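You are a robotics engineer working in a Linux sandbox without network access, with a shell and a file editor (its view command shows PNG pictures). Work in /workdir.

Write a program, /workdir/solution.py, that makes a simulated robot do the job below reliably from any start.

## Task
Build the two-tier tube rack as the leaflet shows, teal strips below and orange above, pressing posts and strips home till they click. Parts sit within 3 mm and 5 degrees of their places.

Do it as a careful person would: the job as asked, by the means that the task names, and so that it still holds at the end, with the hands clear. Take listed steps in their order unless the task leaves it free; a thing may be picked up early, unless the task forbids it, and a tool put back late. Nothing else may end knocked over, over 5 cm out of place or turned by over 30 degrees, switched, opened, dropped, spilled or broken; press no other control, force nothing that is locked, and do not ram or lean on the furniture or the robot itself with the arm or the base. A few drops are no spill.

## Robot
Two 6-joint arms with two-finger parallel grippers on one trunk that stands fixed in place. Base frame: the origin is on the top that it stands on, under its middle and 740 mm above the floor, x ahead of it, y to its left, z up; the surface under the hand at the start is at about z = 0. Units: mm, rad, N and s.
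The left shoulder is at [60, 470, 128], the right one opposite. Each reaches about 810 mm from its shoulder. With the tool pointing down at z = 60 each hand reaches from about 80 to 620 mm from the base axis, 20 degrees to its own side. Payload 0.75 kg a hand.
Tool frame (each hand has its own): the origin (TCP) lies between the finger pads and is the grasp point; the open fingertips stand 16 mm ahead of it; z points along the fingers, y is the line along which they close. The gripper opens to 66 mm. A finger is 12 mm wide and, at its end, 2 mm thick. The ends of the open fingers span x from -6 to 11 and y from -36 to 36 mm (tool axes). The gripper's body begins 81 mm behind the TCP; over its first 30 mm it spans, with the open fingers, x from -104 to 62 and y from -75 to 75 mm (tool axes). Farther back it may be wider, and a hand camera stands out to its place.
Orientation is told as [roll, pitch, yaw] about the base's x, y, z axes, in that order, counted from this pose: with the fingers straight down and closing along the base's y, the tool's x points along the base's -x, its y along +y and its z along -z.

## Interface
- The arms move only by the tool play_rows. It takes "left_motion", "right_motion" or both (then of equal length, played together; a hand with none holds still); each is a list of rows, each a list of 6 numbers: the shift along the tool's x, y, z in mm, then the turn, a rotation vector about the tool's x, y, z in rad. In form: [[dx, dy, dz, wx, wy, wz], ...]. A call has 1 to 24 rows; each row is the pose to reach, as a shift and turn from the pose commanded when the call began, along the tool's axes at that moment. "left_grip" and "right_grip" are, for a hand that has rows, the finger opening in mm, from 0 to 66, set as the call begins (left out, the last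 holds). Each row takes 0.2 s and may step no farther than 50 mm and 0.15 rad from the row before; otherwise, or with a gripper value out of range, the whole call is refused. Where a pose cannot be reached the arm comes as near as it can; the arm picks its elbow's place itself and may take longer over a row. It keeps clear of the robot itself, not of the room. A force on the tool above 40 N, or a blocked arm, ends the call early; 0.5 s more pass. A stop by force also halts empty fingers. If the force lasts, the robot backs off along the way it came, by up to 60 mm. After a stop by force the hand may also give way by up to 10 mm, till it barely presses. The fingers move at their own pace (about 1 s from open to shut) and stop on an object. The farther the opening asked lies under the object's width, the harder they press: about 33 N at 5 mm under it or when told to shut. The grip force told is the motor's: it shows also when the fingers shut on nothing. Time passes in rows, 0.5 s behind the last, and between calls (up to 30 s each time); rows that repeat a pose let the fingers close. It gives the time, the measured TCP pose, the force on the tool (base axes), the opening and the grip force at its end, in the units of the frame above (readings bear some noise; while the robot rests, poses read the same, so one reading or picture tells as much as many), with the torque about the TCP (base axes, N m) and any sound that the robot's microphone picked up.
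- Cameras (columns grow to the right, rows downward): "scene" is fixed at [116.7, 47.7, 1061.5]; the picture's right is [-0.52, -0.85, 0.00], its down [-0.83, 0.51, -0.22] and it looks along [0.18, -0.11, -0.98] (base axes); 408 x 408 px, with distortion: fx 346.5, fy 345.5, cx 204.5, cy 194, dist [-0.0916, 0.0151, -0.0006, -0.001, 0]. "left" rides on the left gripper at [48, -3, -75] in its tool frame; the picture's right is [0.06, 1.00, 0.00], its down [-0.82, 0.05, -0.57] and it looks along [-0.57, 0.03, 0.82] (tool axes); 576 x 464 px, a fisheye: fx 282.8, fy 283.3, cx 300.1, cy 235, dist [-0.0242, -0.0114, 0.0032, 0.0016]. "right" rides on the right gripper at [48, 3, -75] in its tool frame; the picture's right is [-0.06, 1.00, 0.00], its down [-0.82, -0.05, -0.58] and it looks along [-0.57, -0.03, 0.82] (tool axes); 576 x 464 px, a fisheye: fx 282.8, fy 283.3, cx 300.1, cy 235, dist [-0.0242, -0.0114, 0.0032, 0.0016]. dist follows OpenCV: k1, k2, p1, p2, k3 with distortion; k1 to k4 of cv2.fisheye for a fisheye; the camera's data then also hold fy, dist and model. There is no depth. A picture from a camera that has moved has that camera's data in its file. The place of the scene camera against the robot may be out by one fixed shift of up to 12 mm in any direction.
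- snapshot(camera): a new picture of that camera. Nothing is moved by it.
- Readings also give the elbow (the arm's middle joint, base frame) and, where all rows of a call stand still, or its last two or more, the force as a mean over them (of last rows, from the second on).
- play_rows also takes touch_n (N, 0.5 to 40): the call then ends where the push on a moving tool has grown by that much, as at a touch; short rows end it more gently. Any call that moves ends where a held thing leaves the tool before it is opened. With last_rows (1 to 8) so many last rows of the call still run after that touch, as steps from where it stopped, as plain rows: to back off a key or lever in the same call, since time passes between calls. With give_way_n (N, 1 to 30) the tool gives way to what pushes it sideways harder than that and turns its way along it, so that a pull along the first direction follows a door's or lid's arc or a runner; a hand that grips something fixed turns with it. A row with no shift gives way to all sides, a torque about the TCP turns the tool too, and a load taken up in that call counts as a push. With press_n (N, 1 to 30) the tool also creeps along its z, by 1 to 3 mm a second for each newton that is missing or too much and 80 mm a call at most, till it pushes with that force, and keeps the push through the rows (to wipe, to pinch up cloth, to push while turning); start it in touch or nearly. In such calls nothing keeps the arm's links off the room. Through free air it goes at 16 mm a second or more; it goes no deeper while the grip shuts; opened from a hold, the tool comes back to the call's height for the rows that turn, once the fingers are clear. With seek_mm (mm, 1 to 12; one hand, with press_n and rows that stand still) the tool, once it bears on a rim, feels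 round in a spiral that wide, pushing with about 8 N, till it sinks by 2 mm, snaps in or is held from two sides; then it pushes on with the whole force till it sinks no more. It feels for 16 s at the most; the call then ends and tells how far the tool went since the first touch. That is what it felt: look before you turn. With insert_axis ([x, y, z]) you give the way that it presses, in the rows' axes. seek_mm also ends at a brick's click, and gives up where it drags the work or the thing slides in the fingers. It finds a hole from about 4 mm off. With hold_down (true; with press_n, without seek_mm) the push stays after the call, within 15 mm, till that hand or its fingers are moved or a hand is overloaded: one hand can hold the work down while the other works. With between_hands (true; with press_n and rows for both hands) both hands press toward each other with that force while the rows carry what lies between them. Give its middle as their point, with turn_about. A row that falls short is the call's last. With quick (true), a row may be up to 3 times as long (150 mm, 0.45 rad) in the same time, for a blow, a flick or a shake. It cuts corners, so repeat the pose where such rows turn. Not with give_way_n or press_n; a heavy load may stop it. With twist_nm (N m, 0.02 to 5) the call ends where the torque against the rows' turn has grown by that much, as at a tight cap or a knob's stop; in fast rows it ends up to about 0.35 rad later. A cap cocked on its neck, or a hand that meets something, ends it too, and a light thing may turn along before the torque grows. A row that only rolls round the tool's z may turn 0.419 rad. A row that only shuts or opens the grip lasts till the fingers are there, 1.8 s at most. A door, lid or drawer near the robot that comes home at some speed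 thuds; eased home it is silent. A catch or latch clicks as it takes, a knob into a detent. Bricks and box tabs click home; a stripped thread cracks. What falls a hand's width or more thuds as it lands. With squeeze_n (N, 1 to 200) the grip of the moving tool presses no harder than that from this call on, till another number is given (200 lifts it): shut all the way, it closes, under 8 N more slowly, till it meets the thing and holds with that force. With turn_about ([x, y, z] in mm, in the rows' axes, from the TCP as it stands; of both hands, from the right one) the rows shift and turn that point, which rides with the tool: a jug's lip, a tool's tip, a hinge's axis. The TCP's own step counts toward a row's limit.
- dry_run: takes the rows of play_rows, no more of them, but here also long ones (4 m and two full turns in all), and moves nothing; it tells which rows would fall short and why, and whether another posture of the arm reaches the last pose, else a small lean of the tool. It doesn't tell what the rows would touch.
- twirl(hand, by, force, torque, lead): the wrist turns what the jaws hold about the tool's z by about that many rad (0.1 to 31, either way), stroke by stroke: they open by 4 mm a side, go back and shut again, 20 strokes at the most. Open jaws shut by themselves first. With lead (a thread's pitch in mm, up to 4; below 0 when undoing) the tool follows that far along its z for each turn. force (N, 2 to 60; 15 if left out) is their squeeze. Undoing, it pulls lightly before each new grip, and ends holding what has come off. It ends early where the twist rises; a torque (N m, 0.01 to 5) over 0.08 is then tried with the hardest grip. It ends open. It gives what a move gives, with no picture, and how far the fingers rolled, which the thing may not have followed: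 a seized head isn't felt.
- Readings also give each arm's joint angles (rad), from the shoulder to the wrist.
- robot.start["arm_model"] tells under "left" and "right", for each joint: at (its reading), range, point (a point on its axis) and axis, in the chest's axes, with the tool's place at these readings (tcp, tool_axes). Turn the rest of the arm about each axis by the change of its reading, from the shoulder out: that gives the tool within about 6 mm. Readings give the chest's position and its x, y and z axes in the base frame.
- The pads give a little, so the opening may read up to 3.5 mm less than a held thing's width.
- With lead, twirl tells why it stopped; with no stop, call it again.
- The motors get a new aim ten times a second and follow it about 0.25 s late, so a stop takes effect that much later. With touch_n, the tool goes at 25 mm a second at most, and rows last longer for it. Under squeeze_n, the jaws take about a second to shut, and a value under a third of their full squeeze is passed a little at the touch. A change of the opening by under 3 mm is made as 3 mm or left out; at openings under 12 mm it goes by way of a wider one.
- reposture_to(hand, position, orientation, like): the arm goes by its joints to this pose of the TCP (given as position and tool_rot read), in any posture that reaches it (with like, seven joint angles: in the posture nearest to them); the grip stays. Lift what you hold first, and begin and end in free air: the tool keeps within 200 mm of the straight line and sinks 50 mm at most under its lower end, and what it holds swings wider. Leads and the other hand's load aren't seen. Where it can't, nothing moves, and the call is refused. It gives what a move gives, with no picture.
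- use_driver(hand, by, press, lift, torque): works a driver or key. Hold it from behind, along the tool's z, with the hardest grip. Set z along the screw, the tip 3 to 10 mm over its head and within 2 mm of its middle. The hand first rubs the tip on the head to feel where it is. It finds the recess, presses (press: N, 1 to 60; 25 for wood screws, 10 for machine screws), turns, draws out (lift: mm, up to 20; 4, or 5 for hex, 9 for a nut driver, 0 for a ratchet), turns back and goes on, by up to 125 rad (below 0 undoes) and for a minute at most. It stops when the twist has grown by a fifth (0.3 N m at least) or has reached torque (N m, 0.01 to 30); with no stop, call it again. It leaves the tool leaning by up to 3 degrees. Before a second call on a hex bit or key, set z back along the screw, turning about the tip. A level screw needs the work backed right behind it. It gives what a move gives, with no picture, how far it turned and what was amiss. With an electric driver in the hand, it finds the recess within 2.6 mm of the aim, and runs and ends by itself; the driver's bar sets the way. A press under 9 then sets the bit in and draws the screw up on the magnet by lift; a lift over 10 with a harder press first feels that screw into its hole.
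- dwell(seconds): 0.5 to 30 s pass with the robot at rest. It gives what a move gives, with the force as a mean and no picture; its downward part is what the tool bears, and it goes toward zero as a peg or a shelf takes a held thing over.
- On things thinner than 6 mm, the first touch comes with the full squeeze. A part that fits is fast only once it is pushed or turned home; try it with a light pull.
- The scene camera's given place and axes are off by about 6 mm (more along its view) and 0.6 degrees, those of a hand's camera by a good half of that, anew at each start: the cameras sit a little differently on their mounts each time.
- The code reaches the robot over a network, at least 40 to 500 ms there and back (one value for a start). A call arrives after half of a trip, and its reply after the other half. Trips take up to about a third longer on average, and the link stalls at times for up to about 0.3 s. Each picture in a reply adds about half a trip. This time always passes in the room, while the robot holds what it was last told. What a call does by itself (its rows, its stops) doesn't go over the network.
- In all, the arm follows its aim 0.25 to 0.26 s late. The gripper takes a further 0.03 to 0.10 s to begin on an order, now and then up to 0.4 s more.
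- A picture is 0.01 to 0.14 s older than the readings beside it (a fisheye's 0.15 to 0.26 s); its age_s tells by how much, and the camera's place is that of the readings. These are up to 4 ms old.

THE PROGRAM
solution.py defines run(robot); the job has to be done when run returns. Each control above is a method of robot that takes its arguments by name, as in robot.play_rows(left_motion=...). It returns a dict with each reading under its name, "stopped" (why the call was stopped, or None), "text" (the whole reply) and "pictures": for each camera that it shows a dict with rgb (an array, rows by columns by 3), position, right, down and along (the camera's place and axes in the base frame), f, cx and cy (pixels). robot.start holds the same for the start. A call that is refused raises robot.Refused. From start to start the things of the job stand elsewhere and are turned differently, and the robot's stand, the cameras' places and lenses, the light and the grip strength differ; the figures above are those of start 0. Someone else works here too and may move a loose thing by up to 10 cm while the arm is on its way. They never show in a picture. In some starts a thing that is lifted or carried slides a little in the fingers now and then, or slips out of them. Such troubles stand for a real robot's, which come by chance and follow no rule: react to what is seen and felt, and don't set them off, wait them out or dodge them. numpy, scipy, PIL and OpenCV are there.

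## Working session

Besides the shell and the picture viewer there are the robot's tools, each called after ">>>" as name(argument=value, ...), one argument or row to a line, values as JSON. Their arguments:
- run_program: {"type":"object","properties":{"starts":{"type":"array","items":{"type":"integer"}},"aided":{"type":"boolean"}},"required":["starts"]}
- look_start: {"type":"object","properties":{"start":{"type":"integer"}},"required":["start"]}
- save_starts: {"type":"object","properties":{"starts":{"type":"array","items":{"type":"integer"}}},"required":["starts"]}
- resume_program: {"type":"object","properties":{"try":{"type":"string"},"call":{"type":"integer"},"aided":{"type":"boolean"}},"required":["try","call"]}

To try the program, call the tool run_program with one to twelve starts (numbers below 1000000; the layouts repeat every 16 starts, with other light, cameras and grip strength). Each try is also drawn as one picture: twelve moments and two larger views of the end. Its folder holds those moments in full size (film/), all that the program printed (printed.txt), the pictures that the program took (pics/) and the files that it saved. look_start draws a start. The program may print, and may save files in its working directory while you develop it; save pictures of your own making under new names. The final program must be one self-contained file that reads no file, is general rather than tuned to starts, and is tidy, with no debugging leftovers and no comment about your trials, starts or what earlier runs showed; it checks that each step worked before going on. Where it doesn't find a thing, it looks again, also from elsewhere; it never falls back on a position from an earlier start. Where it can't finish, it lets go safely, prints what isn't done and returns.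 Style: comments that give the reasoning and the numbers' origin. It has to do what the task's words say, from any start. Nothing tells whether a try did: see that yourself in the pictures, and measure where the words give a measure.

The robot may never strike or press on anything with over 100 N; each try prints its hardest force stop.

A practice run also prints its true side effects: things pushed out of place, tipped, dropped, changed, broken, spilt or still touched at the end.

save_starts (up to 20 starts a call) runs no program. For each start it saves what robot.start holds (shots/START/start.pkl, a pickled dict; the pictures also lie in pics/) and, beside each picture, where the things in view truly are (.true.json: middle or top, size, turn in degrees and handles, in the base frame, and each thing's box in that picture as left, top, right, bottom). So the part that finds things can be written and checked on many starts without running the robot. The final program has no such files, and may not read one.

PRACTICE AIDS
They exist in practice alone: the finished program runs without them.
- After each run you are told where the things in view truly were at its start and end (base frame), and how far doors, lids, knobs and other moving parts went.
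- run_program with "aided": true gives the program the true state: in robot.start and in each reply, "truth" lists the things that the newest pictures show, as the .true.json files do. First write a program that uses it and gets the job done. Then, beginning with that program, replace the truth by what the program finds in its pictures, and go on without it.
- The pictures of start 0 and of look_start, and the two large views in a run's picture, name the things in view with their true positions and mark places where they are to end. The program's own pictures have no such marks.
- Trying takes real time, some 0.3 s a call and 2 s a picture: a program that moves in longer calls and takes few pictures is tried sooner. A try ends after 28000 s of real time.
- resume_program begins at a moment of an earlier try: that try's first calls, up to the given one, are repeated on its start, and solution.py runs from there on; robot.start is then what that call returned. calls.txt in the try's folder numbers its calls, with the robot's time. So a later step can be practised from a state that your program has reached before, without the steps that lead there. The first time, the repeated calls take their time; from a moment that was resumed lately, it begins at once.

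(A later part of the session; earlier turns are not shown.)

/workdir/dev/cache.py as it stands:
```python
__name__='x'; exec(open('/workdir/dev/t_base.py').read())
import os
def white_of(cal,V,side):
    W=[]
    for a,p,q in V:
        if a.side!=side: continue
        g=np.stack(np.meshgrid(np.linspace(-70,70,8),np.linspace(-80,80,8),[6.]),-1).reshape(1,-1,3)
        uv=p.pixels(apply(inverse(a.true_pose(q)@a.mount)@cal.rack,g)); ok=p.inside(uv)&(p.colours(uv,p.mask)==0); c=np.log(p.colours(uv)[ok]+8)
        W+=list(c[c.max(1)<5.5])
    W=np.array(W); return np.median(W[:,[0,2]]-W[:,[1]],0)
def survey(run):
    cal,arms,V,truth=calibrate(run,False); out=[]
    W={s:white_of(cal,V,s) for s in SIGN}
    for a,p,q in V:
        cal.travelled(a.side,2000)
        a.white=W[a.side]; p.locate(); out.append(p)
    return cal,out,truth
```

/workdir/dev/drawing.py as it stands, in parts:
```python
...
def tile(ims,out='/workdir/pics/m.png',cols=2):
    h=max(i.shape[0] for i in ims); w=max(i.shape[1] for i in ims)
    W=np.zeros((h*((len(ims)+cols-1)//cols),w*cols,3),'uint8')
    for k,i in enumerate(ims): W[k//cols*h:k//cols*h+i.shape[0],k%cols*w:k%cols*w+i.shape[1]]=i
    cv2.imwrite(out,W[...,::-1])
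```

```bash
cd /workdir; cat > dev/t2.py <<'E'
exec(open('/workdir/dev/cache.py').read())
ims=[]
for st,i,(x0,y0) in [(26,6,(250,50)),(29,16,(230,40)),(18,13,(250,60)),(25,5,(330,60))]:
    cal,S,truth=survey(f'runs/009_start{st}'); v=S[i]
    c=v.rgb[y0:y0+90,x0:x0+150]
    ims.append(cv2.resize((np.clip(c/230,0,1)**0.8*255).astype('uint8'),None,fx=5,fy=5,interpolation=cv2.INTER_CUBIC))
tile(ims,cols=2)
E
python3 dev/t2.py
```

```text
(no output)
```

View /workdir/pics/m.png

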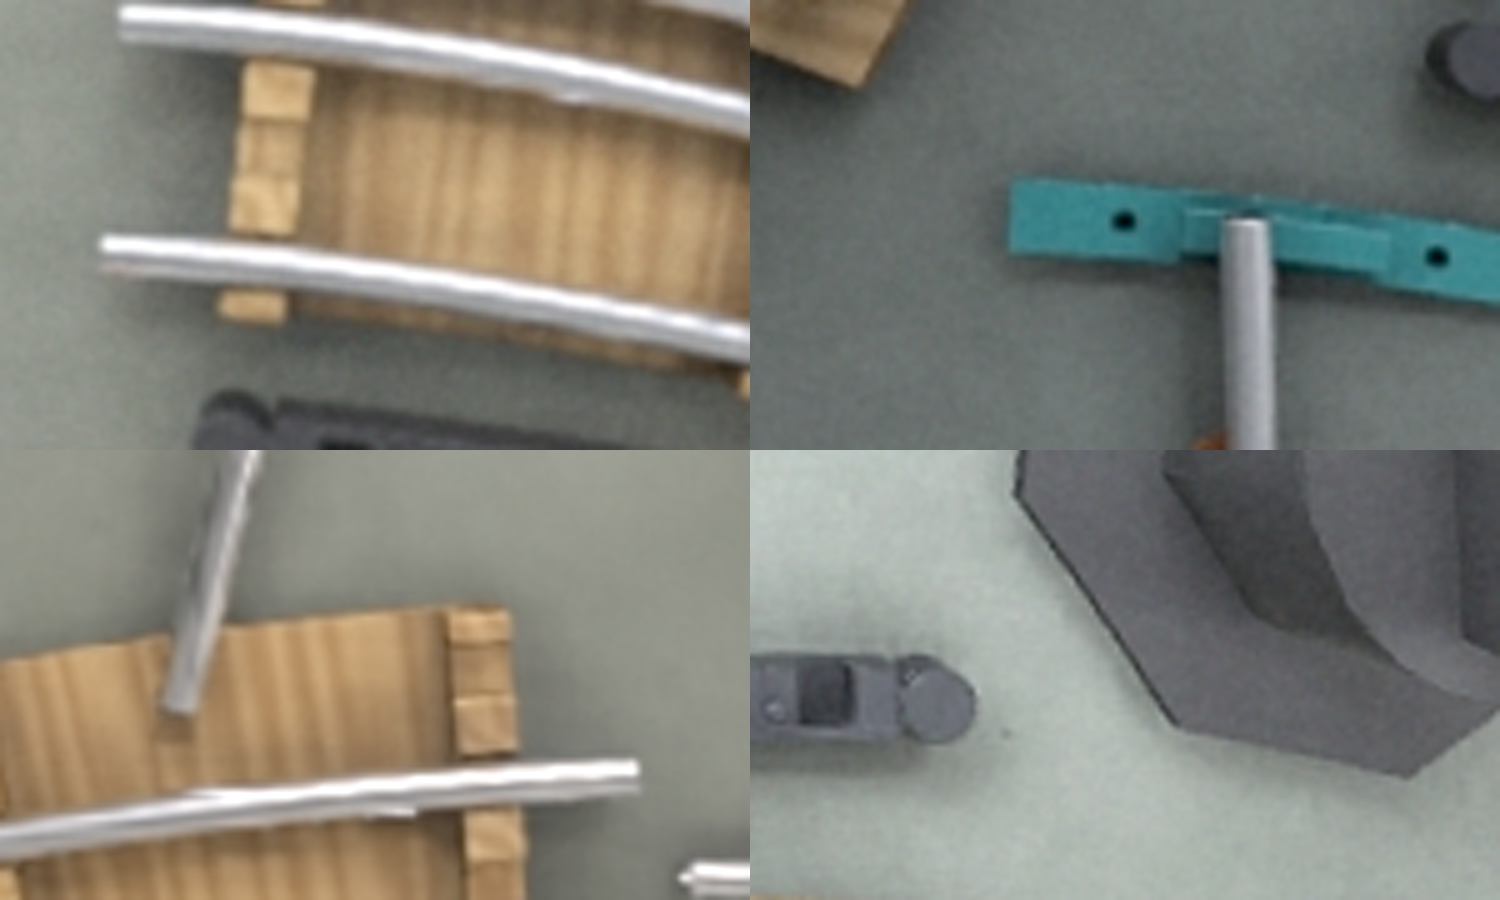

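```bash
cd /workdir; ls; wc -l src/*.py dev/*.py; cat src/a_vis.py src/b_fit.py
```

```text
dev
pics
runs
shots
solution.py
src
start0
   105 src/a_vis.py
   275 src/b_fit.py
   136 src/c_shapes.py
   279 src/d_arm.py
   192 src/e_find.py
     7 dev/an1.py
    26 dev/an2.py
    13 dev/ba0.py
    44 dev/ba1.py
    18 dev/ba2.py
    19 dev/ba3.py
    47 dev/basic.py
     5 dev/build.py
    17 dev/cache.py
    42 dev/cal1.py
    11 dev/cal2.py
    14 dev/drawing.py
    13 dev/env.py
    11 dev/f1.py
    38 dev/f2.py
    44 dev/f3.py
   274 dev/fit.py
    70 dev/geo.py
    23 dev/kin.py
    16 dev/mont.py
    13 dev/ortho.py
    94 dev/shapes.py
     8 dev/t1.py
     7 dev/t2.py
    34 dev/t3.py
    32 dev/t_base.py
    20 dev/trace.py
   105 dev/vis.py
    26 dev/x1.py
  2078 total
import cv2
import numpy as np
from scipy.spatial.transform import Rotation


# ---------------------------------------------------------------- poses

def pose(position=(0, 0, 0), rotation=None):
    T = np.eye(4)
    T[:3, 3] = position
    if rotation is not None:
        T[:3, :3] = rotation
    return T


def rot_x(a):
    return np.array([[1, 0, 0], [0, np.cos(a), -np.sin(a)], [0, np.sin(a), np.cos(a)]])


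def rot_y(a):
    return np.array([[np.cos(a), 0, np.sin(a)], [0, 1, 0], [-np.sin(a), 0, np.cos(a)]])


def rot_z(a):
    return np.array([[np.cos(a), -np.sin(a), 0], [np.sin(a), np.cos(a), 0], [0, 0, 1]])


def rot_vec(w):
    return cv2.Rodrigues(np.asarray(w, float))[0]


def inverse(T):
    return pose(-T[:3, :3].T @ T[:3, 3], T[:3, :3].T)


def apply(T, points):
    return np.asarray(points, float) @ T[:3, :3].T + T[:3, 3]


def nudged(T, step):
    """T shifted by step[:3] and turned by step[3:], both along its own axes."""
    return T @ pose(step[:3], rot_vec(step[3:]))


def step_to(A, B):
    """The step with nudged(A, step) == B."""
    D = inverse(A) @ B
    return np.r_[D[:3, 3], Rotation.from_matrix(D[:3, :3]).as_rotvec()]


def unit(v):
    v = np.asarray(v, float)
    return v / np.maximum(np.linalg.norm(v, axis=-1, keepdims=True), 1e-9)


def spread(*sigmas):
    return np.diag(np.square(np.array(sigmas, float)))


# ---------------------------------------------------------------- pictures

class Picture:
    """One camera picture with its lens; `place` is the camera's pose (x right, y down, z along)."""

    def __init__(self, data):
        self.rgb = np.asarray(data["rgb"], np.float32)
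        self.smooth = cv2.GaussianBlur(self.rgb, (0, 0), 0.6)
        self.height, self.width = self.rgb.shape[:2]
        self.focal = np.array([data["f"], data.get("fy", data["f"])])
        self.centre = np.array([data["cx"], data["cy"]])
        self.dist = np.asarray(data["dist"], float)
        self.fisheye = data["model"] == "fisheye"
        u, _, vt = np.linalg.svd(np.column_stack([data["right"], data["down"], data["along"]]))
        self.place = pose(data["position"], u @ vt)

    def pixels(self, points):
        """Pixels of points given in the camera's axes (OpenCV's two lens models)."""
        x, y, z = points[..., 0], points[..., 1], points[..., 2]
        k = self.dist
        if self.fisheye:
            r = np.maximum(np.hypot(x, y), 1e-9)
            t = np.minimum(np.arctan2(r, z), 1.5)
            t2 = t * t
            s = t * (1 + t2 * (k[0] + t2 * (k[1] + t2 * (k[2] + t2 * k[3])))) / r
            return np.stack([x * s, y * s], -1) * self.focal + self.centre
        z = np.maximum(z, 1.0)
        x, y = x / z, y / z
        r2 = np.minimum(x * x + y * y, 2.0)
        s = 1 + r2 * (k[0] + r2 * (k[1] + r2 * k[4]))
        return np.stack([x * s + 2 * k[2] * x * y + k[3] * (r2 + 2 * x * x),
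                         y * s + 2 * k[3] * x * y + k[2] * (r2 + 2 * y * y)], -1) * self.focal + self.centre

    def inside(self, uv, margin=3):
        ok = ((uv[..., 0] > margin) & (uv[..., 0] < self.width - 1 - margin)
              & (uv[..., 1] > margin) & (uv[..., 1] < self.height - 1 - margin))
        if self.fisheye:
            ok &= np.linalg.norm(uv - self.centre, axis=-1) < 292 - margin
        return ok

    def colours(self, uv, image=None):
        uv = np.asarray(uv, np.float32)
        flat = uv.reshape(-1, uv.shape[-2], 2)
        got = cv2.remap(self.smooth if image is None else image, flat, None, cv2.INTER_LINEAR,
                        borderMode=cv2.BORDER_REPLICATE)
        return got.reshape(uv.shape[:-1] + got.shape[2:])


# ---------------------------------------------------------------- shapes

WHITE, BLACK, STEEL, TEAL, ORANGE, FINGER, NOTHING = range(7)
OUTLINE, RECESS, CREASE = range(3)   # an edge shows against what lies behind / a dark recess / its own side face


class Shape:
    """A part as boxes and upright cylinders (to tell what hides what), and as points on its edges."""

    def __init__(self, material):
        self.material = material
        self.boxes = np.zeros((0, 2, 3))
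        self.cylinders = np.zeros((0, 5))    # x, y, radius, bottom, top
        self.flanks = np.zeros((0, 4))       # x, y, radius, z of points on a cylinder's outline
        self.edges = np.zeros((0, 13))       # point, tangent, into the main face, into the other face, kind

    def box(self, low, high):
        self.boxes = np.r_[self.boxes, [[np.minimum(low, high), np.maximum(low, high)]]]

    def cylinder(self, x, y, radius, bottom, top, points=0):
        self.cylinders = np.r_[self.cylinders, [[x, y, radius, bottom, top]]]
        for z in bottom + (top - bottom) * (np.arange(points) + 0.5) / max(points, 1):
            self.flanks = np.r_[self.flanks, [[x, y, radius, z]]]

    def _add(self, *columns):
        n = len(columns[0])
        self.edges = np.r_[self.edges, np.column_stack(
            [np.broadcast_to(c, (n, 3)) for c in columns[:4]] + [np.full(n, columns[4])])]

    def line(self, a, b, main, other, points, kind=OUTLINE):
        a, b = np.array(a, float), np.array(b, float)
        self._add(a + np.outer((np.arange(points) + 0.5) / points, b - a), unit(b - a), main, other, kind)

    def arc(self, middle, radius, main, other, points, kind=OUTLINE, span=(0, 2 * np.pi)):
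        """Like line, on a level circle; the faces' directions are given as (outward, upward)."""
        a = span[0] + (span[1] - span[0]) * (np.arange(points) + 0.5) / points
        out = np.column_stack([np.cos(a), np.sin(a), 0 * a])
        up = np.array([0, 0, 1.0])
        self._add(middle + radius * out, np.cross(up, out), main[0] * out + main[1] * up,
                  other[0] * out + other[1] * up, kind)

    def edges_from(self, eye):
        """The edge points, with those of the cylinders' outlines as they are seen from `eye`."""
        if not len(self.flanks):
            return self.edges
        x, y, r, z = np.tile(self.flanks, (2, 1)).T
        side = np.repeat([1, -1], len(self.flanks))
        a = np.arctan2(eye[1] - y, eye[0] - x) + side * np.arccos(
            np.minimum(r / np.hypot(eye[0] - x, eye[1] - y), 1))
        out = np.column_stack([np.cos(a), np.sin(a), 0 * a])
        points = np.column_stack([x, y, z]) + r[:, None] * out
        return np.r_[self.edges, np.column_stack([points, np.tile([0, 0, 1], (len(a), 1)), -out, -out, 0 * a])]

    def hits(self, eye, rays, shrink=0.2):
        """How far along each ray (in ray lengths) the part begins; it is shrunk so as not to hide its own edges."""
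        rays = np.where(np.abs(rays) < 1e-9, 1e-9, rays)
        first = np.full(len(rays), np.inf)
        if len(self.boxes):
            a = (self.boxes[:, 0] + shrink - eye) / rays[:, None]
            b = (self.boxes[:, 1] - shrink - eye) / rays[:, None]
            enter, leave = np.minimum(a, b).max(2), np.maximum(a, b).min(2)
            first = np.where((enter < leave) & (enter > 0), enter, np.inf).min(1)
        if len(self.cylinders):
            x, y, r, bottom, top = self.cylinders.T
            dx, dy, dz = rays.T[:, :, None]
            square = dx * dx + dy * dy
            mid = ((x - eye[0]) * dx + (y - eye[1]) * dy) / square
            half = mid * mid - ((x - eye[0]) ** 2 + (y - eye[1]) ** 2 - (r - shrink) ** 2) / square
            root = np.sqrt(np.maximum(half, 0))
            a, b = (bottom + shrink - eye[2]) / dz, (top - shrink - eye[2]) / dz
            enter = np.maximum(mid - root, np.minimum(a, b))
            leave = np.minimum(mid + root, np.maximum(a, b))
            first = np.minimum(first, np.where((half > 0) & (enter < leave) & (enter > 0), enter, np.inf).min(1))
        return first


X, Y, Z = np.eye(3)


# ---------------------------------------------------------------- fitting shapes to a picture

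class Body:
    """Shapes that move as one, with their pose and its covariance (steps as in `nudged`).

    A body that is `carried` has its pose in the camera's axes. One with no covariance stays where it
    is, and one that is not `traced` only hides others.
    """

    def __init__(self, pieces, place, cov=None, carried=False, traced=True):
        self.pieces, self.place, self.cov = pieces, place, cov
        self.carried, self.traced = carried, traced
        self.seen, self.support = 0, 0.0


GREY = np.full(3, 1 / 3)
HUE = {TEAL: np.array([-1.0, 0.5, 0.5]), ORANGE: np.array([1.0, -0.3, -0.7])}


def contrast(material, behind, kind, folded):
    """The colour step expected from an edge's far side to its main face: (usable, direction or 0 for any)."""
    step = np.zeros((len(kind), 3))
    alike = behind == material
    if material == STEEL:
        step[kind == RECESS] = GREY
        return ~folded | (kind == RECESS), step
    if material in HUE:
        step[:] = np.where(alike[:, None], GREY, HUE[material])
        return ~alike | (kind != OUTLINE), step
    if material == WHITE:
        step[:] = GREY
        return behind != STEEL, step
    if material == FINGER:
        step[:] = -GREY
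        return behind != BLACK, step
    step[:] = np.where(alike[:, None], GREY, -GREY)
    for hue in HUE:
        step[behind == hue] = -HUE[hue]
    return np.where(alike, kind == RECESS, behind != STEEL), step


def visible_edges(picture, camera, bodies, mask=None):
    """The edge points that the camera should see: where, across which direction, and how they move."""
    to_camera = inverse(camera)
    frames = [b.place if b.carried else to_camera @ b.place for b in bodies]
    solids = [(shape, frames[i] @ local) for i, b in enumerate(bodies) for shape, local in b.pieces]
    owners = [i for i, b in enumerate(bodies) for _ in b.pieces]
    rows = []
    for k, (shape, T) in enumerate(solids):
        if bodies[owners[k]].traced:
            e = shape.edges_from(inverse(T)[:3, 3])
            turned = (e[:, :12].reshape(-1, 4, 3) @ T[:3, :3].T).reshape(-1, 12)
            turned[:, :3] += T[:3, 3]
            rows.append(np.column_stack([turned, e[:, 12], np.full(len(e), k), np.arange(len(e))]))
    e = np.concatenate(rows)
    uv = picture.pixels(e[:, :3])
    keep = picture.inside(uv) & (e[:, 2] > 15)
    material = np.array([shape.material for shape, _ in solids])
    if mask is not None:
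        at = np.clip(uv, 0, [picture.width - 1, picture.height - 1]).astype(int)
        keep &= (mask[at[:, 1], at[:, 0]] == 0) | (material[e[:, 13].astype(int)] == FINGER)
    e, uv = e[keep], uv[keep]
    points, piece = e[:, :3], e[:, 13].astype(int)

    depth = np.array([shape.hits(inverse(T)[:3, 3], points @ T[:3, :3]) for shape, T in solids])
    behind = np.where(np.isfinite(depth.min(0)), material[depth.argmin(0)], NOTHING)
    lens = np.stack([picture.pixels(points + 0.1 * axis) - uv for axis in np.eye(3)], -1) / 0.1
    along = np.einsum("nij,nj->ni", lens, e[:, 3:6])
    across = unit(along[:, ::-1] * [1, -1])
    slope = np.einsum("ni,nij->nj", across, lens)
    sign = np.where((slope * e[:, 6:9]).sum(1) < 0, -1.0, 1.0)[:, None]
    across, slope = across * sign, slope * sign
    folded = (slope * e[:, 9:12]).sum(1) < 0
    # An edge seen end on has no direction in the picture.
    keep = (depth.min(0) > 0.9995) & (np.linalg.norm(along, axis=1) > 0.3 * np.linalg.norm(slope, axis=1))
    # A face's direction vector may carry its width; the edges of a sliver cannot be told apart.
    for face, shown in ((e[:, 6:9], True), (e[:, 9:12], folded)):
        keep &= ~(shown & (np.linalg.norm(face, axis=1) > 1.5) & (np.abs((slope * face).sum(1)) < 3.5))
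    step = np.zeros((len(e), 3))
    for m in set(material[piece]):
        mine = material[piece] == m
        usable, step[mine] = contrast(m, behind[mine], e[mine, 12], folded[mine])
        keep[mine] &= usable
    owner = np.array(owners)[piece]

    moves = np.zeros((len(e), 1 + len(bodies), 6))
    for i, body in enumerate(bodies):
        mine = owner == i
        g = slope[mine] @ frames[i][:3, :3]
        moves[mine, 1 + i] = np.c_[g, np.cross(apply(inverse(frames[i]), points[mine]), g)]
        if not body.carried:
            moves[mine, 0] = -np.c_[slope[mine], np.cross(points[mine], slope[mine])]
    found = dict(uv=uv, across=across, step=step, owner=owner, moves=moves, slope=slope, piece=piece,
                 index=e[:, 14].astype(int), points=points, behind=behind)
    return {name: value[keep] for name, value in found.items()}


def edge_strength(picture, edges, reach):
    """For each edge point, the expected kind of contrast at whole pixels up to `reach` across it."""
    s = np.arange(-reach - 1, reach + 2)
    line = edges["uv"][:, None] + s[None, :, None] * edges["across"][:, None]
    along = edges["across"][:, None, ::-1] * [1, -1]
    colour = sum(picture.colours(line + t * along) for t in (-1.3, 0, 1.3)) / 3
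    change = (colour[:, 2:] - colour[:, :-2]) / 2
    strength = np.maximum(np.einsum("nsc,nc->ns", change, edges["step"]), 0)
    free = ~edges["step"].any(1)
    strength[free] = np.sqrt((change[free] ** 2).mean(2))
    return strength * picture.inside(line[:, 1:-1], 0)


def edge_peaks(strength):
    """Peaks of each profile: a weight of 0 to 1 at its pixel, and its exact offset."""
    left, mid, right = strength[:, :-2], strength[:, 1:-1], strength[:, 2:]
    peak = (mid > left) & (mid >= right)
    offset = np.arange(mid.shape[1]) - mid.shape[1] // 2 + peak * 0.5 * (right - left) / np.maximum(
        2 * mid - left - right, 1e-6)
    # Grain gives slopes of about 1 grey level a pixel; 4 is a clear edge. Weak peaks beside strong ones count less.
    nearby = cv2.dilate(mid.astype(np.float32), np.ones((1, 9), np.uint8))
    return peak * mid ** 2 / (mid ** 2 + 3.0 ** 2) * np.sqrt(mid / np.maximum(nearby, 1e-6)), offset


def best_step(moves, weight, offset, start, rng):
    """The step, in units of the prior, that lays most edge points on peaks; tried from many random ones."""
    n, size = moves.shape
    reach = weight.shape[1] // 2
    grid = np.arange(-reach, reach + 0.01, 0.5)
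    steps = np.r_[np.zeros((1, size)), rng.normal(size=(150, size)) * rng.uniform(0.2, 1.3, (150, 1)) - start]
    rows = np.arange(n) * len(grid)
    for blur, kept in ((3.0, 60), (1.8, 16), (1.0, 1)):
        if blur > reach / 2.5 and kept > 1:
            continue
        near = np.exp(-0.5 * ((grid - np.arange(-reach, reach + 1)[:, None]) / blur) ** 2)
        mass = weight @ near
        pull = ((weight * offset) @ near - mass * grid) / (mass + 0.3)
        gain = np.log(1 + np.minimum(mass, 1) / 0.3)
        worth = 0.35 / blur ** 2
        solve = np.linalg.inv(0.5 * worth * moves.T @ moves + np.eye(size))
        for _ in range(7):
            at = np.clip(np.rint((steps @ moves.T + reach) * 2), 0, len(grid) - 1).astype(int) + rows
            steps = steps + (worth * pull.ravel()[at] @ moves - steps - start) @ solve
        shift = steps @ moves.T
        at = np.clip(np.rint((shift + reach) * 2), 0, len(grid) - 1).astype(int) + rows
        score = 0.35 * (gain.ravel()[at] * (np.abs(shift) < reach)).sum(1) - 0.5 * ((steps + start) ** 2).sum(1)
        steps = steps[np.argsort(-score)[:kept]]
    return steps[0]


def nearest_peaks(weight, offset, shift, blur):
    """For each edge point the best peak near `shift`: its offset, and how far it is to be trusted."""
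    close = weight / (1 + ((offset - shift[:, None]) / blur) ** 2) ** 2
    best = close.argmax(1)
    rows = np.arange(len(best))
    return offset[rows, best], close[rows, best]


def align(picture, camera, camera_cov, bodies, mask=None, searches=2):
    """Fits the camera's and the bodies' poses to the picture's edges, each held by its covariance.

    The bodies are changed in place. Returns the camera's pose and the covariance of all steps, the
    camera's first.
    """
    covs = [camera_cov] + [np.zeros((6, 6)) if b.cov is None else b.cov for b in bodies]
    root = np.zeros((6 * len(covs), 6 * len(covs)))
    for i, cov in enumerate(covs):
        values, vectors = np.linalg.eigh(cov)
        root[6 * i:6 * i + 6, 6 * i:6 * i + 6] = vectors * np.sqrt(np.maximum(values, 0))
    root = root[:, np.abs(root).sum(0) > 0]
    priors = [camera] + [b.place for b in bodies]
    state, rng = np.zeros(root.shape[1]), np.random.default_rng(0)
    normal = np.eye(len(state))
    for turn in range(searches + 2):
        edges = visible_edges(picture, camera, bodies, mask)
        if len(edges["uv"]) < 8:
            for body in bodies:
                body.seen, body.support = 0, 0.0
            break
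        moves = edges["moves"].reshape(len(edges["uv"]), -1) @ root
        doubt = np.percentile(np.linalg.norm(moves, axis=1), 80)
        reach = int(np.clip(2.5 * doubt / (1 + turn), 5, 45)) if turn < searches else 5
        weight, offset = edge_peaks(edge_strength(picture, edges, reach))
        step = best_step(moves, weight, offset, state, rng) if turn < searches else np.zeros(len(state))
        for blur in (1.5, 1.2, 1.0, 1.0):
            target, trust = nearest_peaks(weight, offset, moves @ step, blur)
            # Neighbouring points err alike, so each counts as if it were good to 1 pixel only.
            normal = moves.T @ (trust[:, None] * moves) + np.eye(len(state))
            step = np.linalg.solve(normal, moves.T @ (trust * target) - state)
        state = state + step
        poses = [nudged(T, s) for T, s in zip(priors, (root @ state).reshape(-1, 6))]
        camera = poses[0]
        for i, body in enumerate(bodies):
            mine = edges["owner"] == i
            body.place, body.seen = poses[1 + i], int(mine.sum())
            body.support = float((trust[mine] > 0.25).mean()) if mine.any() else 0.0
    return camera, root @ np.linalg.solve(normal, root.T)
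```

```bash
cd /workdir; cat src/c_shapes.py src/d_arm.py
```

```text
# ---------------------------------------------------------------- the kit
# Sizes in mm, measured in close pictures of the parts. The rack's axes: x along the tubes, y along
# the rails, z up from the table under its middle.

PLATE_TOP = 6.0
RAIL_X = 105.0          # the rails' middle lines
RAIL_TOP = 24.5         # above a rail's foot
POCKET_FLOOR = 11.3
POCKET_PITCH = 28.0
POST_Y = 87.0
PIN_Y = 42.0
TUBE_LENGTH, POST_LENGTH, TUBE_RADIUS = 220.0, 130.0, 6.0


def plate_shape():
    s, a, b, r, z = Shape(WHITE), 122.0, 104.0, 12.7, PLATE_TOP
    s.box((-a, r - b, 0), (a, b - r, z))
    s.box((r - a, -b, 0), (a - r, b, z))
    for k in (1, -1):
        s.line((k * a, r - b, z), (k * a, b - r, z), -k * X, -3 * Z, 30)
        s.line((r - a, k * b, z), (a - r, k * b, z), -k * Y, -3 * Z, 40)
    for i, (u, v) in enumerate([(1, 1), (-1, 1), (-1, -1), (1, -1)]):
        s.arc((u * (a - r), v * (b - r), z), r, (-1, 0), (0, -3), 4, span=(i * np.pi / 2, (i + 1) * np.pi / 2))
    return s


def rail_shape(upper):
    """A rail with its back wall towards +x. An upper one stands on its bosses, whose sockets face down."""
    s, side, wall, end, top, floor = Shape(BLACK), 9.93, 5.93, 75.6, RAIL_TOP, POCKET_FLOOR
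    foot, boss_top = (1.5, 24.6) if upper else (0.0, 20.0)
    s.box((-side, -end, foot), (side, end, floor))
    s.box((wall, -end, foot), (side, end, top))
    ys = np.r_[-end, np.add.outer(np.arange(-2, 3) * POCKET_PITCH, [-6.57, 6.57]).ravel(), end]
    for a, b in ys.reshape(-1, 2):
        s.box((-side, a, foot), (side, b, top))
        s.line((-side, a + 1, top), (-side, b - 1, top), X, -Z, 3)
    for a, b in ys[1:-1].reshape(-1, 2):
        s.line((-side, a + 1, floor), (-side, b - 1, floor), X, -Z, 3)
        s.line((wall, a + 1, top), (wall, b - 1, top), X, -Z, 3, RECESS)
        for y, k in ((a, -1), (b, 1)):
            s.line((1 - side, y, top), (wall - 1, y, top), k * Y, -Z, 3, RECESS)
            s.line((-side, y, floor + 1), (-side, y, top - 1), k * Y, X, 2, RECESS)
    s.line((side, -end, top), (side, end, top), -X, -Z, 26)
    for k in (1, -1):
        s.line((k * side, -end, foot), (k * side, end, foot), Z, -k * X, 26)
        s.line((-side, k * end, top), (side, k * end, top), -k * Y, -Z, 5)
        for x in (side, -side):
            s.line((x, k * end, 3), (x, k * end, top - 2), -k * Y, -np.sign(x) * X, 3)
        s.cylinder(0, k * POST_Y, 10.05, 0, boss_top, 5)
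        s.arc((0, k * POST_Y, boss_top), 10.05, (-1, 0), (0, -1), 18)
        s.arc((0, k * POST_Y, 0), 10.05, (0, 1), (-1, 0), 18)
        if not upper:
            s.arc((0, k * POST_Y, boss_top), 7.4, (1, 0), (0, -1), 10, RECESS)
        s.cylinder(0, k * PIN_Y, 2.6, top - 1, 32.0, 2)
    return s


def strip_shape(hue):
    """A strip along y, with the rib that serves as its handle."""
    s = Shape(hue)
    for a, b, low, top, n in ((9.95, 72.0, 1.5, 8.1, 26), (5.6, 27.8, 7.0, 13.7, 10)):
        s.box((-a, -b, low), (a, b, top))
        for k in (1, -1):
            s.line((k * a, -b, top), (k * a, b, top), -k * X, -Z, n, CREASE)
            s.line((1 - a, k * b, top), (a - 1, k * b, top), -k * Y, -Z, int(a * 0.8), CREASE)
    for k in (1, -1):
        s.line((k * 9.95, -72, 1.5), (k * 9.95, 72, 1.5), 6.6 * Z, -k * X, 13)
        s.line((-9, k * 72, 1.5), (9, k * 72, 1.5), 6.6 * Z, -k * Y, 4)
        s.arc((0, k * PIN_Y, 8.1), 3.0, (1, 0), (0, -1), 10, RECESS)
    return s


def rod_shape(length):
    """A tube or post along z, about its middle."""
    s = Shape(STEEL)
    s.cylinder(0, 0, TUBE_RADIUS, -length / 2, length / 2, int(length / 5))
    for k in (1, -1):
        s.arc((0, 0, k * length / 2), TUBE_RADIUS, (0, -k), (-1, 0), 16)
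        s.arc((0, 0, k * length / 2), 5.0, (1, 0), (0, -k), 16, RECESS)
    return s


PLATE, LOWER_RAIL, UPPER_RAIL = plate_shape(), rail_shape(False), rail_shape(True)
STRIPS = {hue: strip_shape(hue) for hue in HUE}
TUBE, POST = rod_shape(TUBE_LENGTH), rod_shape(POST_LENGTH)


def rail_place(side, height):
    """A rail on the rack's side +1 or -1, its pockets facing inward."""
    return pose((side * RAIL_X, 0, height), rot_z(0 if side > 0 else np.pi))


BASE = [(PLATE, pose())] + [(LOWER_RAIL, rail_place(side, PLATE_TOP)) for side in (1, -1)]

# A loose part's own axes: x along it, z up from its underside (a rod's: from its middle line); a rail's
# back wall is on the -y side.
ALONG = pose(rotation=rot_z(-np.pi / 2))
PIECES = {"tube": [(TUBE, pose(rotation=rot_y(np.pi / 2)))], "post": [(POST, pose(rotation=rot_y(np.pi / 2)))],
          "teal strip": [(STRIPS[TEAL], ALONG)], "orange strip": [(STRIPS[ORANGE], ALONG)],
          "rail": [(UPPER_RAIL, ALONG)]}
LENGTH = {"tube": TUBE_LENGTH, "post": POST_LENGTH, "teal strip": 144.0, "orange strip": 144.0, "rail": 194.0}
RODS = ("tube", "post")


# ---------------------------------------------------------------- the fingers
# Tool axes, with y counted from the fingertip's inner edge; triangulated from pictures at several openings.

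TIP = 16.0              # the fingertips stand this far ahead of the TCP
FINGER_OUTLINE = np.array([(8.3, 0, TIP), (8.3, 1.7, TIP), (19.2, 25.8, -38.5), (28, 27, -47), (31, 29, -58),
                           (20, 70, -70), (-45, 60, -85), (-45, 12, -85), (-27.1, 7.1, -54), (-1.6, 0, TIP)])
KNUCKLE_OUTLINE = np.array([(20, 7, -39), (28.5, 7, -48), (28.5, 27, -48), (20, 27, -60), (20, 9, -60)])


def finger_shape(k):
    s, outline = Shape(FINGER), FINGER_OUTLINE * [1, k, 1]
    s.line(outline[0] - 0.5 * X, outline[-1] + 0.5 * X, k * Y, k * Y, 6)
    s.line(outline[-1], 0.15 * outline[-1] + 0.85 * outline[-2], k * Y, k * Y, 24)
    s.line(outline[1], 0.3 * outline[1] + 0.7 * outline[2], -X, -X, 16)
    return s


def fingers(opening):
    return [(finger_shape(k), pose((0, k * opening / 2, 0))) for k in (1, -1)]


def finger_mask(picture, mount, opening):
    """The pixels that the fingers hide, with a margin of 3."""
    mask = np.zeros((picture.height, picture.width), np.uint8)
    for k in (1, -1):
        for outline in (FINGER_OUTLINE, KNUCKLE_OUTLINE):
            corners = (outline + [0, opening / 2, 0]) * [1, k, 1]
            points = np.linspace(corners, np.roll(corners, -1, 0), 8, endpoint=False, axis=1).reshape(-1, 3)
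            cv2.fillPoly(mask, [np.rint(picture.pixels(apply(inverse(mount), points))).astype(np.int32)], 1)
    return cv2.dilate(mask, cv2.getStructuringElement(cv2.MORPH_ELLIPSE, (7, 7)))


# ---------------------------------------------------------------- the arms
# Six joints: waist, shoulder (from upright), elbow (from stretched), forearm roll, wrist pitch, wrist roll.
# Lengths and ranges come from the robot's arm model; the ranges are kept clear of the stops, of the
# stretched elbow and of the straight wrist, where small moves of the tool need large ones of the joints.

UPPER_ARM, FOREARM, HAND = 305.9, 300.0, 199.8
ARM_KINK = 0.1974       # the upper arm is L-shaped: its chord leans this much at a reading of 0
JOINT_LOW = np.array([-2.2, -1.2, 0.36, -1.9, 0.25, -2.9])
JOINT_HIGH = np.array([2.2, 1.33, 2.6, 1.9, 2.08, 2.9])
COMMAND_LOW, COMMAND_HIGH = JOINT_LOW - [0.1, 0.1, 0.16, 0.1, 0.15, 0.1], JOINT_HIGH + 0.08
DOWN = np.diag([-1.0, 1.0, -1.0])       # the tool's axes at roll = pitch = yaw = 0
SIGN = {"left": 1, "right": -1}


def shoulder_of(side):
    return np.array([60.0, 470.0 * SIGN[side], 128.0])


def chain(shoulder, q):
    """The elbow, the wrist, the joints' axes and the tool's pose."""
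    waist = rot_z(q[0])
    upper, fore = waist @ rot_y(q[1]), waist @ rot_y(q[1] + q[2])
    hand = fore @ rot_z(q[3]) @ rot_y(q[4]) @ rot_z(q[5])
    elbow = shoulder + UPPER_ARM * upper[:, 2]
    wrist = elbow + FOREARM * fore[:, 2]
    axes = np.array([Z, waist[:, 1], waist[:, 1], fore[:, 2], (fore @ rot_z(q[3]))[:, 1], hand[:, 2]])
    return elbow, wrist, axes, pose(wrist + HAND * hand[:, 2], hand)


def tool_at(shoulder, q):
    return chain(shoulder, q)[3]


def jacobian(shoulder, q, point):
    """How a point carried by the tool shifts and how the tool turns with each joint, in base axes."""
    elbow, wrist, axes, _ = chain(shoulder, q)
    return np.r_[np.cross(axes, point - np.array([shoulder, shoulder, elbow, wrist, wrist, wrist])).T, axes.T]


def joints_for(shoulder, T):
    """The elbow-up joint angles for a tool pose; out of reach, the elbow comes out stretched."""
    wrist = T[:3, 3] - HAND * T[:3, 2] - shoulder
    elbow = np.arccos(np.clip((wrist @ wrist - UPPER_ARM ** 2 - FOREARM ** 2) / (2 * UPPER_ARM * FOREARM), -1, 1))
    waist = np.arctan2(wrist[1], wrist[0])
    lean = (np.arctan2(np.hypot(wrist[0], wrist[1]), wrist[2])
            - np.arctan2(FOREARM * np.sin(elbow), UPPER_ARM + FOREARM * np.cos(elbow)))
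    M = (rot_z(waist) @ rot_y(lean + elbow)).T @ T[:3, :3]
    return np.array([waist, lean, elbow, np.arctan2(M[1, 2], M[0, 2]), np.arccos(np.clip(M[2, 2], -1, 1)),
                     np.arctan2(M[2, 1], -M[2, 0])])


def in_range(q, margin=0.0):
    return bool(np.all(q > JOINT_LOW + margin) and np.all(q < JOINT_HIGH - margin))


def between(A, B, share):
    """A pose on the straight way from A to B."""
    return nudged(A, share * step_to(A, B))


class Calibration:
    """A Kalman filter for what the motors' readings leave out, and for where the rack stands.

    Each arm has six joint offsets, a fixed error at the tool, and a further one that drifts as the arm
    travels. Every picture of the rack measures the camera against the rack and so corrects them all.
    """

    OFFSETS = np.array([0.02, 0.025, 0.03, 0.04, 0.05, 0.05])       # "mostly 2 to 6 degrees" in all
    FIXED = np.array([1.5, 1.0, 1.5, 0.005, 0.005, 0.005])          # the camera mount's turn is about 0.3 degrees
    DRIFT = np.array([0.9, 0.9, 0.9, 0.003, 0.003, 0.003])          # what a fit of the above leaves over
    RACK = slice(36, 39)

    def __init__(self):
        self.state = np.zeros(39)
        self.cov = spread(*np.tile(np.r_[self.OFFSETS, self.FIXED, self.DRIFT], 2), 15, 15, 0.04)

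    def part(self, side, index):
        first = 6 * index + (0 if side == "left" else 18)
        return slice(first, first + 6)

    def offsets(self, side):
        return self.state[self.part(side, 0)]

    def tool_error(self, side):
        return nudged(np.eye(4), self.state[self.part(side, 1)] + self.state[self.part(side, 2)])

    @property
    def rack(self):
        x, y, yaw = self.state[self.RACK]
        return pose((x, y, 0), rot_z(yaw))

    def set_rack(self, place, sigmas):
        self.state[self.RACK] = place[0, 3], place[1, 3], np.arctan2(place[1, 0], place[0, 0])
        self.cov[self.RACK] = self.cov[:, self.RACK] = 0
        self.loosen_rack(sigmas)

    def loosen_rack(self, sigmas):
        self.cov[self.RACK, self.RACK] += spread(*sigmas)

    def travelled(self, side, distance):
        kept, drift = np.exp(-distance / 400), self.part(side, 2)
        self.state[drift] *= kept
        self.cov[drift] *= kept
        self.cov[:, drift] *= kept
        self.cov[drift, drift] += spread(*self.DRIFT) * (1 - kept ** 2)

    def sensitivity(self, arm, q, with_rack):
        """How the state moves the arm's camera, as a step along the camera's axes."""
        tool = arm.true_pose(q)
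        camera = tool @ arm.mount
        back = np.kron(np.eye(2), camera[:3, :3].T)

        def carried_by(T):
            axes = T[:3, :3].T
            return back @ np.block([[axes.T, np.cross(axes, camera[:3, 3] - T[:3, 3]).T], [np.zeros((3, 3)), axes.T]])

        H = np.zeros((6, 39))
        H[:, self.part(arm.side, 0)] = back @ jacobian(arm.shoulder, q + self.offsets(arm.side), camera[:3, 3])
        H[:, self.part(arm.side, 1)] = H[:, self.part(arm.side, 2)] = carried_by(tool)
        if with_rack:
            H[:, self.RACK] = -carried_by(pose(self.rack[:3, 3]))[:, [0, 1, 5]]
        return H

    def camera_cov(self, arm, q, with_rack):
        H = self.sensitivity(arm, q, with_rack)
        return H @ self.cov @ H.T + spread(0.15, 0.15, 0.15, 0.0007, 0.0007, 0.0007)    # the readings' noise

    def learn(self, arm, q, camera, cov):
        """Takes over a camera pose (against the rack) that was fitted with camera_cov as its prior."""
        prior = self.camera_cov(arm, q, True)
        gain = self.cov @ self.sensitivity(arm, q, True).T @ np.linalg.inv(prior)
        self.state = self.state + gain @ step_to(arm.true_pose(q) @ arm.mount, camera)
        self.cov = self.cov + gain @ (cov - prior) @ gain.T


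class Arm:
    """Moves one arm by its joint readings, making up for the joints' sag and friction.

    A joint comes to rest at command + sag - friction * direction; both are estimated from every move.
    """

    FRICTION = np.array([0.0045, 0.013, 0.012, 0.003, 0.003, 0.003])    # half the dead band seen at reversals
    STIFFNESS = np.array([43e3, 265e3, 227e3, 10e3, 37e3, 10e3])        # N mm/rad: torque readings against lag

    def __init__(self, robot, side, calibration):
        self.robot, self.side, self.calibration = robot, side, calibration
        self.shoulder = shoulder_of(side)
        self.note(robot.start)
        self.command = self.q.copy()
        self.direction, self.white = np.zeros(6), np.zeros(2)
        self.play = np.column_stack([[0, 0.012, 0.007, 0, 0, 0], self.FRICTION])
        self.play_cov = np.array([spread(0.006, 0.3 * f) for f in self.FRICTION])
        picture = Picture(robot.start["pictures"][side])
        self.mount = self.read_mount = inverse(self.read_pose(robot.start)) @ picture.place

    def read_pose(self, reply):
        return pose(reply[self.side + "_position"],
                    Rotation.from_euler("xyz", reply[self.side + "_tool_rot"]).as_matrix() @ DOWN)

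    def note(self, reply):
        self.reply = reply
        # The pose and the joint angles are read with noise of their own, about 0.2 mm each: take the mean.
        k, angles = -SIGN[self.side], np.array(reply[self.side + "_joint angles"])[[0, 1, 3, 4, 5, 6]]
        by_angles = angles * [k, 1, 1, k, 1, k] + [0, ARM_KINK, -ARM_KINK, 0, 0, 0]
        by_pose = joints_for(self.shoulder, self.read_pose(reply))
        self.q = (by_angles + by_pose) / 2 if np.abs(by_pose - by_angles).max() < 0.02 else by_angles
        self.opening = reply[self.side + "_grip_width"]
        self.force = np.array(reply[self.side + "_ft_force"], float)

    def true_pose(self, q=None):
        q = self.q if q is None else q
        return tool_at(self.shoulder, q + self.calibration.offsets(self.side)) @ self.calibration.tool_error(self.side)

    def joints(self, T):
        """The readings at which the tool truly has this pose."""
        flange = T @ inverse(self.calibration.tool_error(self.side))
        return joints_for(self.shoulder, flange) - self.calibration.offsets(self.side)

    def take_command(self):
        """Rows count from the commanded pose, which no reading tells; a move to a stated pose makes it known."""
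        self.command = np.clip(self.q - self.play[:, 0], COMMAND_LOW, COMMAND_HIGH)
        T = tool_at(self.shoulder, self.command)
        self.note(self.robot.reposture_to(
            hand=self.side, position=T[:3, 3].tolist(), like=list(self.reply[self.side + "_joint angles"]),
            orientation=Rotation.from_matrix(T[:3, :3] @ DOWN).as_euler("xyz").tolist()))

    def send(self, commands, grip=None, **options):
        """Plays commanded joint angles as rows, split where a row would be too long. False if it was stopped."""
        way, last = [], self.command
        for q in np.clip(commands, COMMAND_LOW, COMMAND_HIGH):
            step = step_to(tool_at(self.shoulder, last), tool_at(self.shoulder, q))
            count = int(max(np.linalg.norm(step[:3]) / 46, np.linalg.norm(step[3:]) / 0.14)) + 1
            way += list(np.linspace(last, q, count + 1)[1:])
            last = q
        if grip is not None:
            options[self.side + "_grip"] = float(grip)
        for first in range(0, len(way), 24):
            chunk, start, before = way[first:first + 24], tool_at(self.shoulder, self.command), self.q
            options[self.side + "_motion"] = [step_to(start, tool_at(self.shoulder, q)).tolist() for q in chunk]
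            self.note(self.robot.play_rows(**options))
            self.calibration.travelled(self.side, np.abs(self.q - before) @ [400, 500, 400, 150, 200, 150])
            self.command = chunk[-1]
            if self.reply["stopped"]:
                self.command = self.q.copy()
                return False
            if "out of reach" in self.reply["text"]:
                self.take_command()
                return False
        return True

    def follow(self, targets, grip=None, hold=0, free=True, **options):
        """Leads the readings through the targets. A joint that hardly has to move keeps its command."""
        commands, command, before, last = [], self.command, self.q, self.q
        driven = np.zeros(6, bool)
        for q in targets:
            moves = np.abs(q - last) > 0.0008
            self.direction = np.where(moves, np.sign(q - last), self.direction)
            command = np.where(moves, q - self.play[:, 0] + self.direction * self.play[:, 1], command)
            commands.append(command)
            last, driven = np.where(moves, q, last), driven | moves
        done = self.send(commands + commands[-1:] * hold, grip, **options)
        if done and free:
            self.learn_play(driven, self.q - before)
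        return done

    def learn_play(self, driven, moved):
        for j in np.flatnonzero(driven):
            # The sag goes with the posture. A joint that stuck shows only that its friction is at least the lag.
            self.play_cov[j, 0, 0] += min(0.02 * np.abs(moved[[1, 2, j]]).sum(), 0.006) ** 2 + 0.0007 ** 2
            stuck = 0.0015 * (abs(moved[j]) < 0.0007)
            h = np.array([1, -self.direction[j]])
            gain = self.play_cov[j] @ h / (h @ self.play_cov[j] @ h + 0.0013 ** 2)
            self.play[j] += gain * (self.q[j] - self.command[j] - stuck * self.direction[j] - h @ self.play[j])
            self.play_cov[j] -= np.outer(gain, h @ self.play_cov[j])

    def swing(self, q, **options):
        """To readings q, all joints turning evenly."""
        count = int(np.abs(q - self.q) @ [14, 14, 11, 3, 5, 3]) + 1
        while count > 1 and all(
                np.linalg.norm(s[:3]) < 42 and np.linalg.norm(s[3:]) < 0.13 for s in self.steps(q, count - 1)):
            count -= 1
        return self.follow(np.linspace(self.q, q, count + 1)[1:], **options)

    def steps(self, q, count):
        poses = [tool_at(self.shoulder, v) for v in np.linspace(self.q, q, count + 1)]
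        return [step_to(a, b) for a, b in zip(poses, poses[1:])]

    def line(self, T, pace=25.0, **options):
        """Straight to a true pose, by `pace` mm a row."""
        start = self.true_pose()
        step = step_to(start, T)
        count = int(max(np.linalg.norm(step[:3]), 300 * np.linalg.norm(step[3:])) / pace) + 1
        return self.follow([self.joints(between(start, T, (i + 1) / count)) for i in range(count)], **options)

    def settle(self, T, points, tolerance, tries=5):
        """Corrects till the given points of the tool's frame are within tolerance (per base axis) of their aims."""
        for attempt in range(tries + 1):
            miss = apply(T, points) - apply(self.true_pose(), points)
            if np.linalg.norm(miss / tolerance, axis=1).max() < 1:
                return True
            if attempt < tries:
                self.line(T)
        return False

    def grip(self, opening, rows=1, **options):
        return self.send([self.command] * rows, opening, **options)

    def snapshot(self):
        return Shot(self.robot.snapshot(camera=self.side)["pictures"][self.side], self)

    def find_fingers(self, picture):
        """The camera sits about 3 mm off its stated place; the fingers in its picture show by how much."""
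        body = Body(fingers(self.opening), inverse(self.read_mount), spread(4, 4, 4, 0.005, 0.005, 0.005), carried=True)
        align(picture, np.eye(4), np.zeros((6, 6)), [body], searches=3)
        if body.support > 0.7:
            self.mount = inverse(body.place)
        return body.support > 0.7
```

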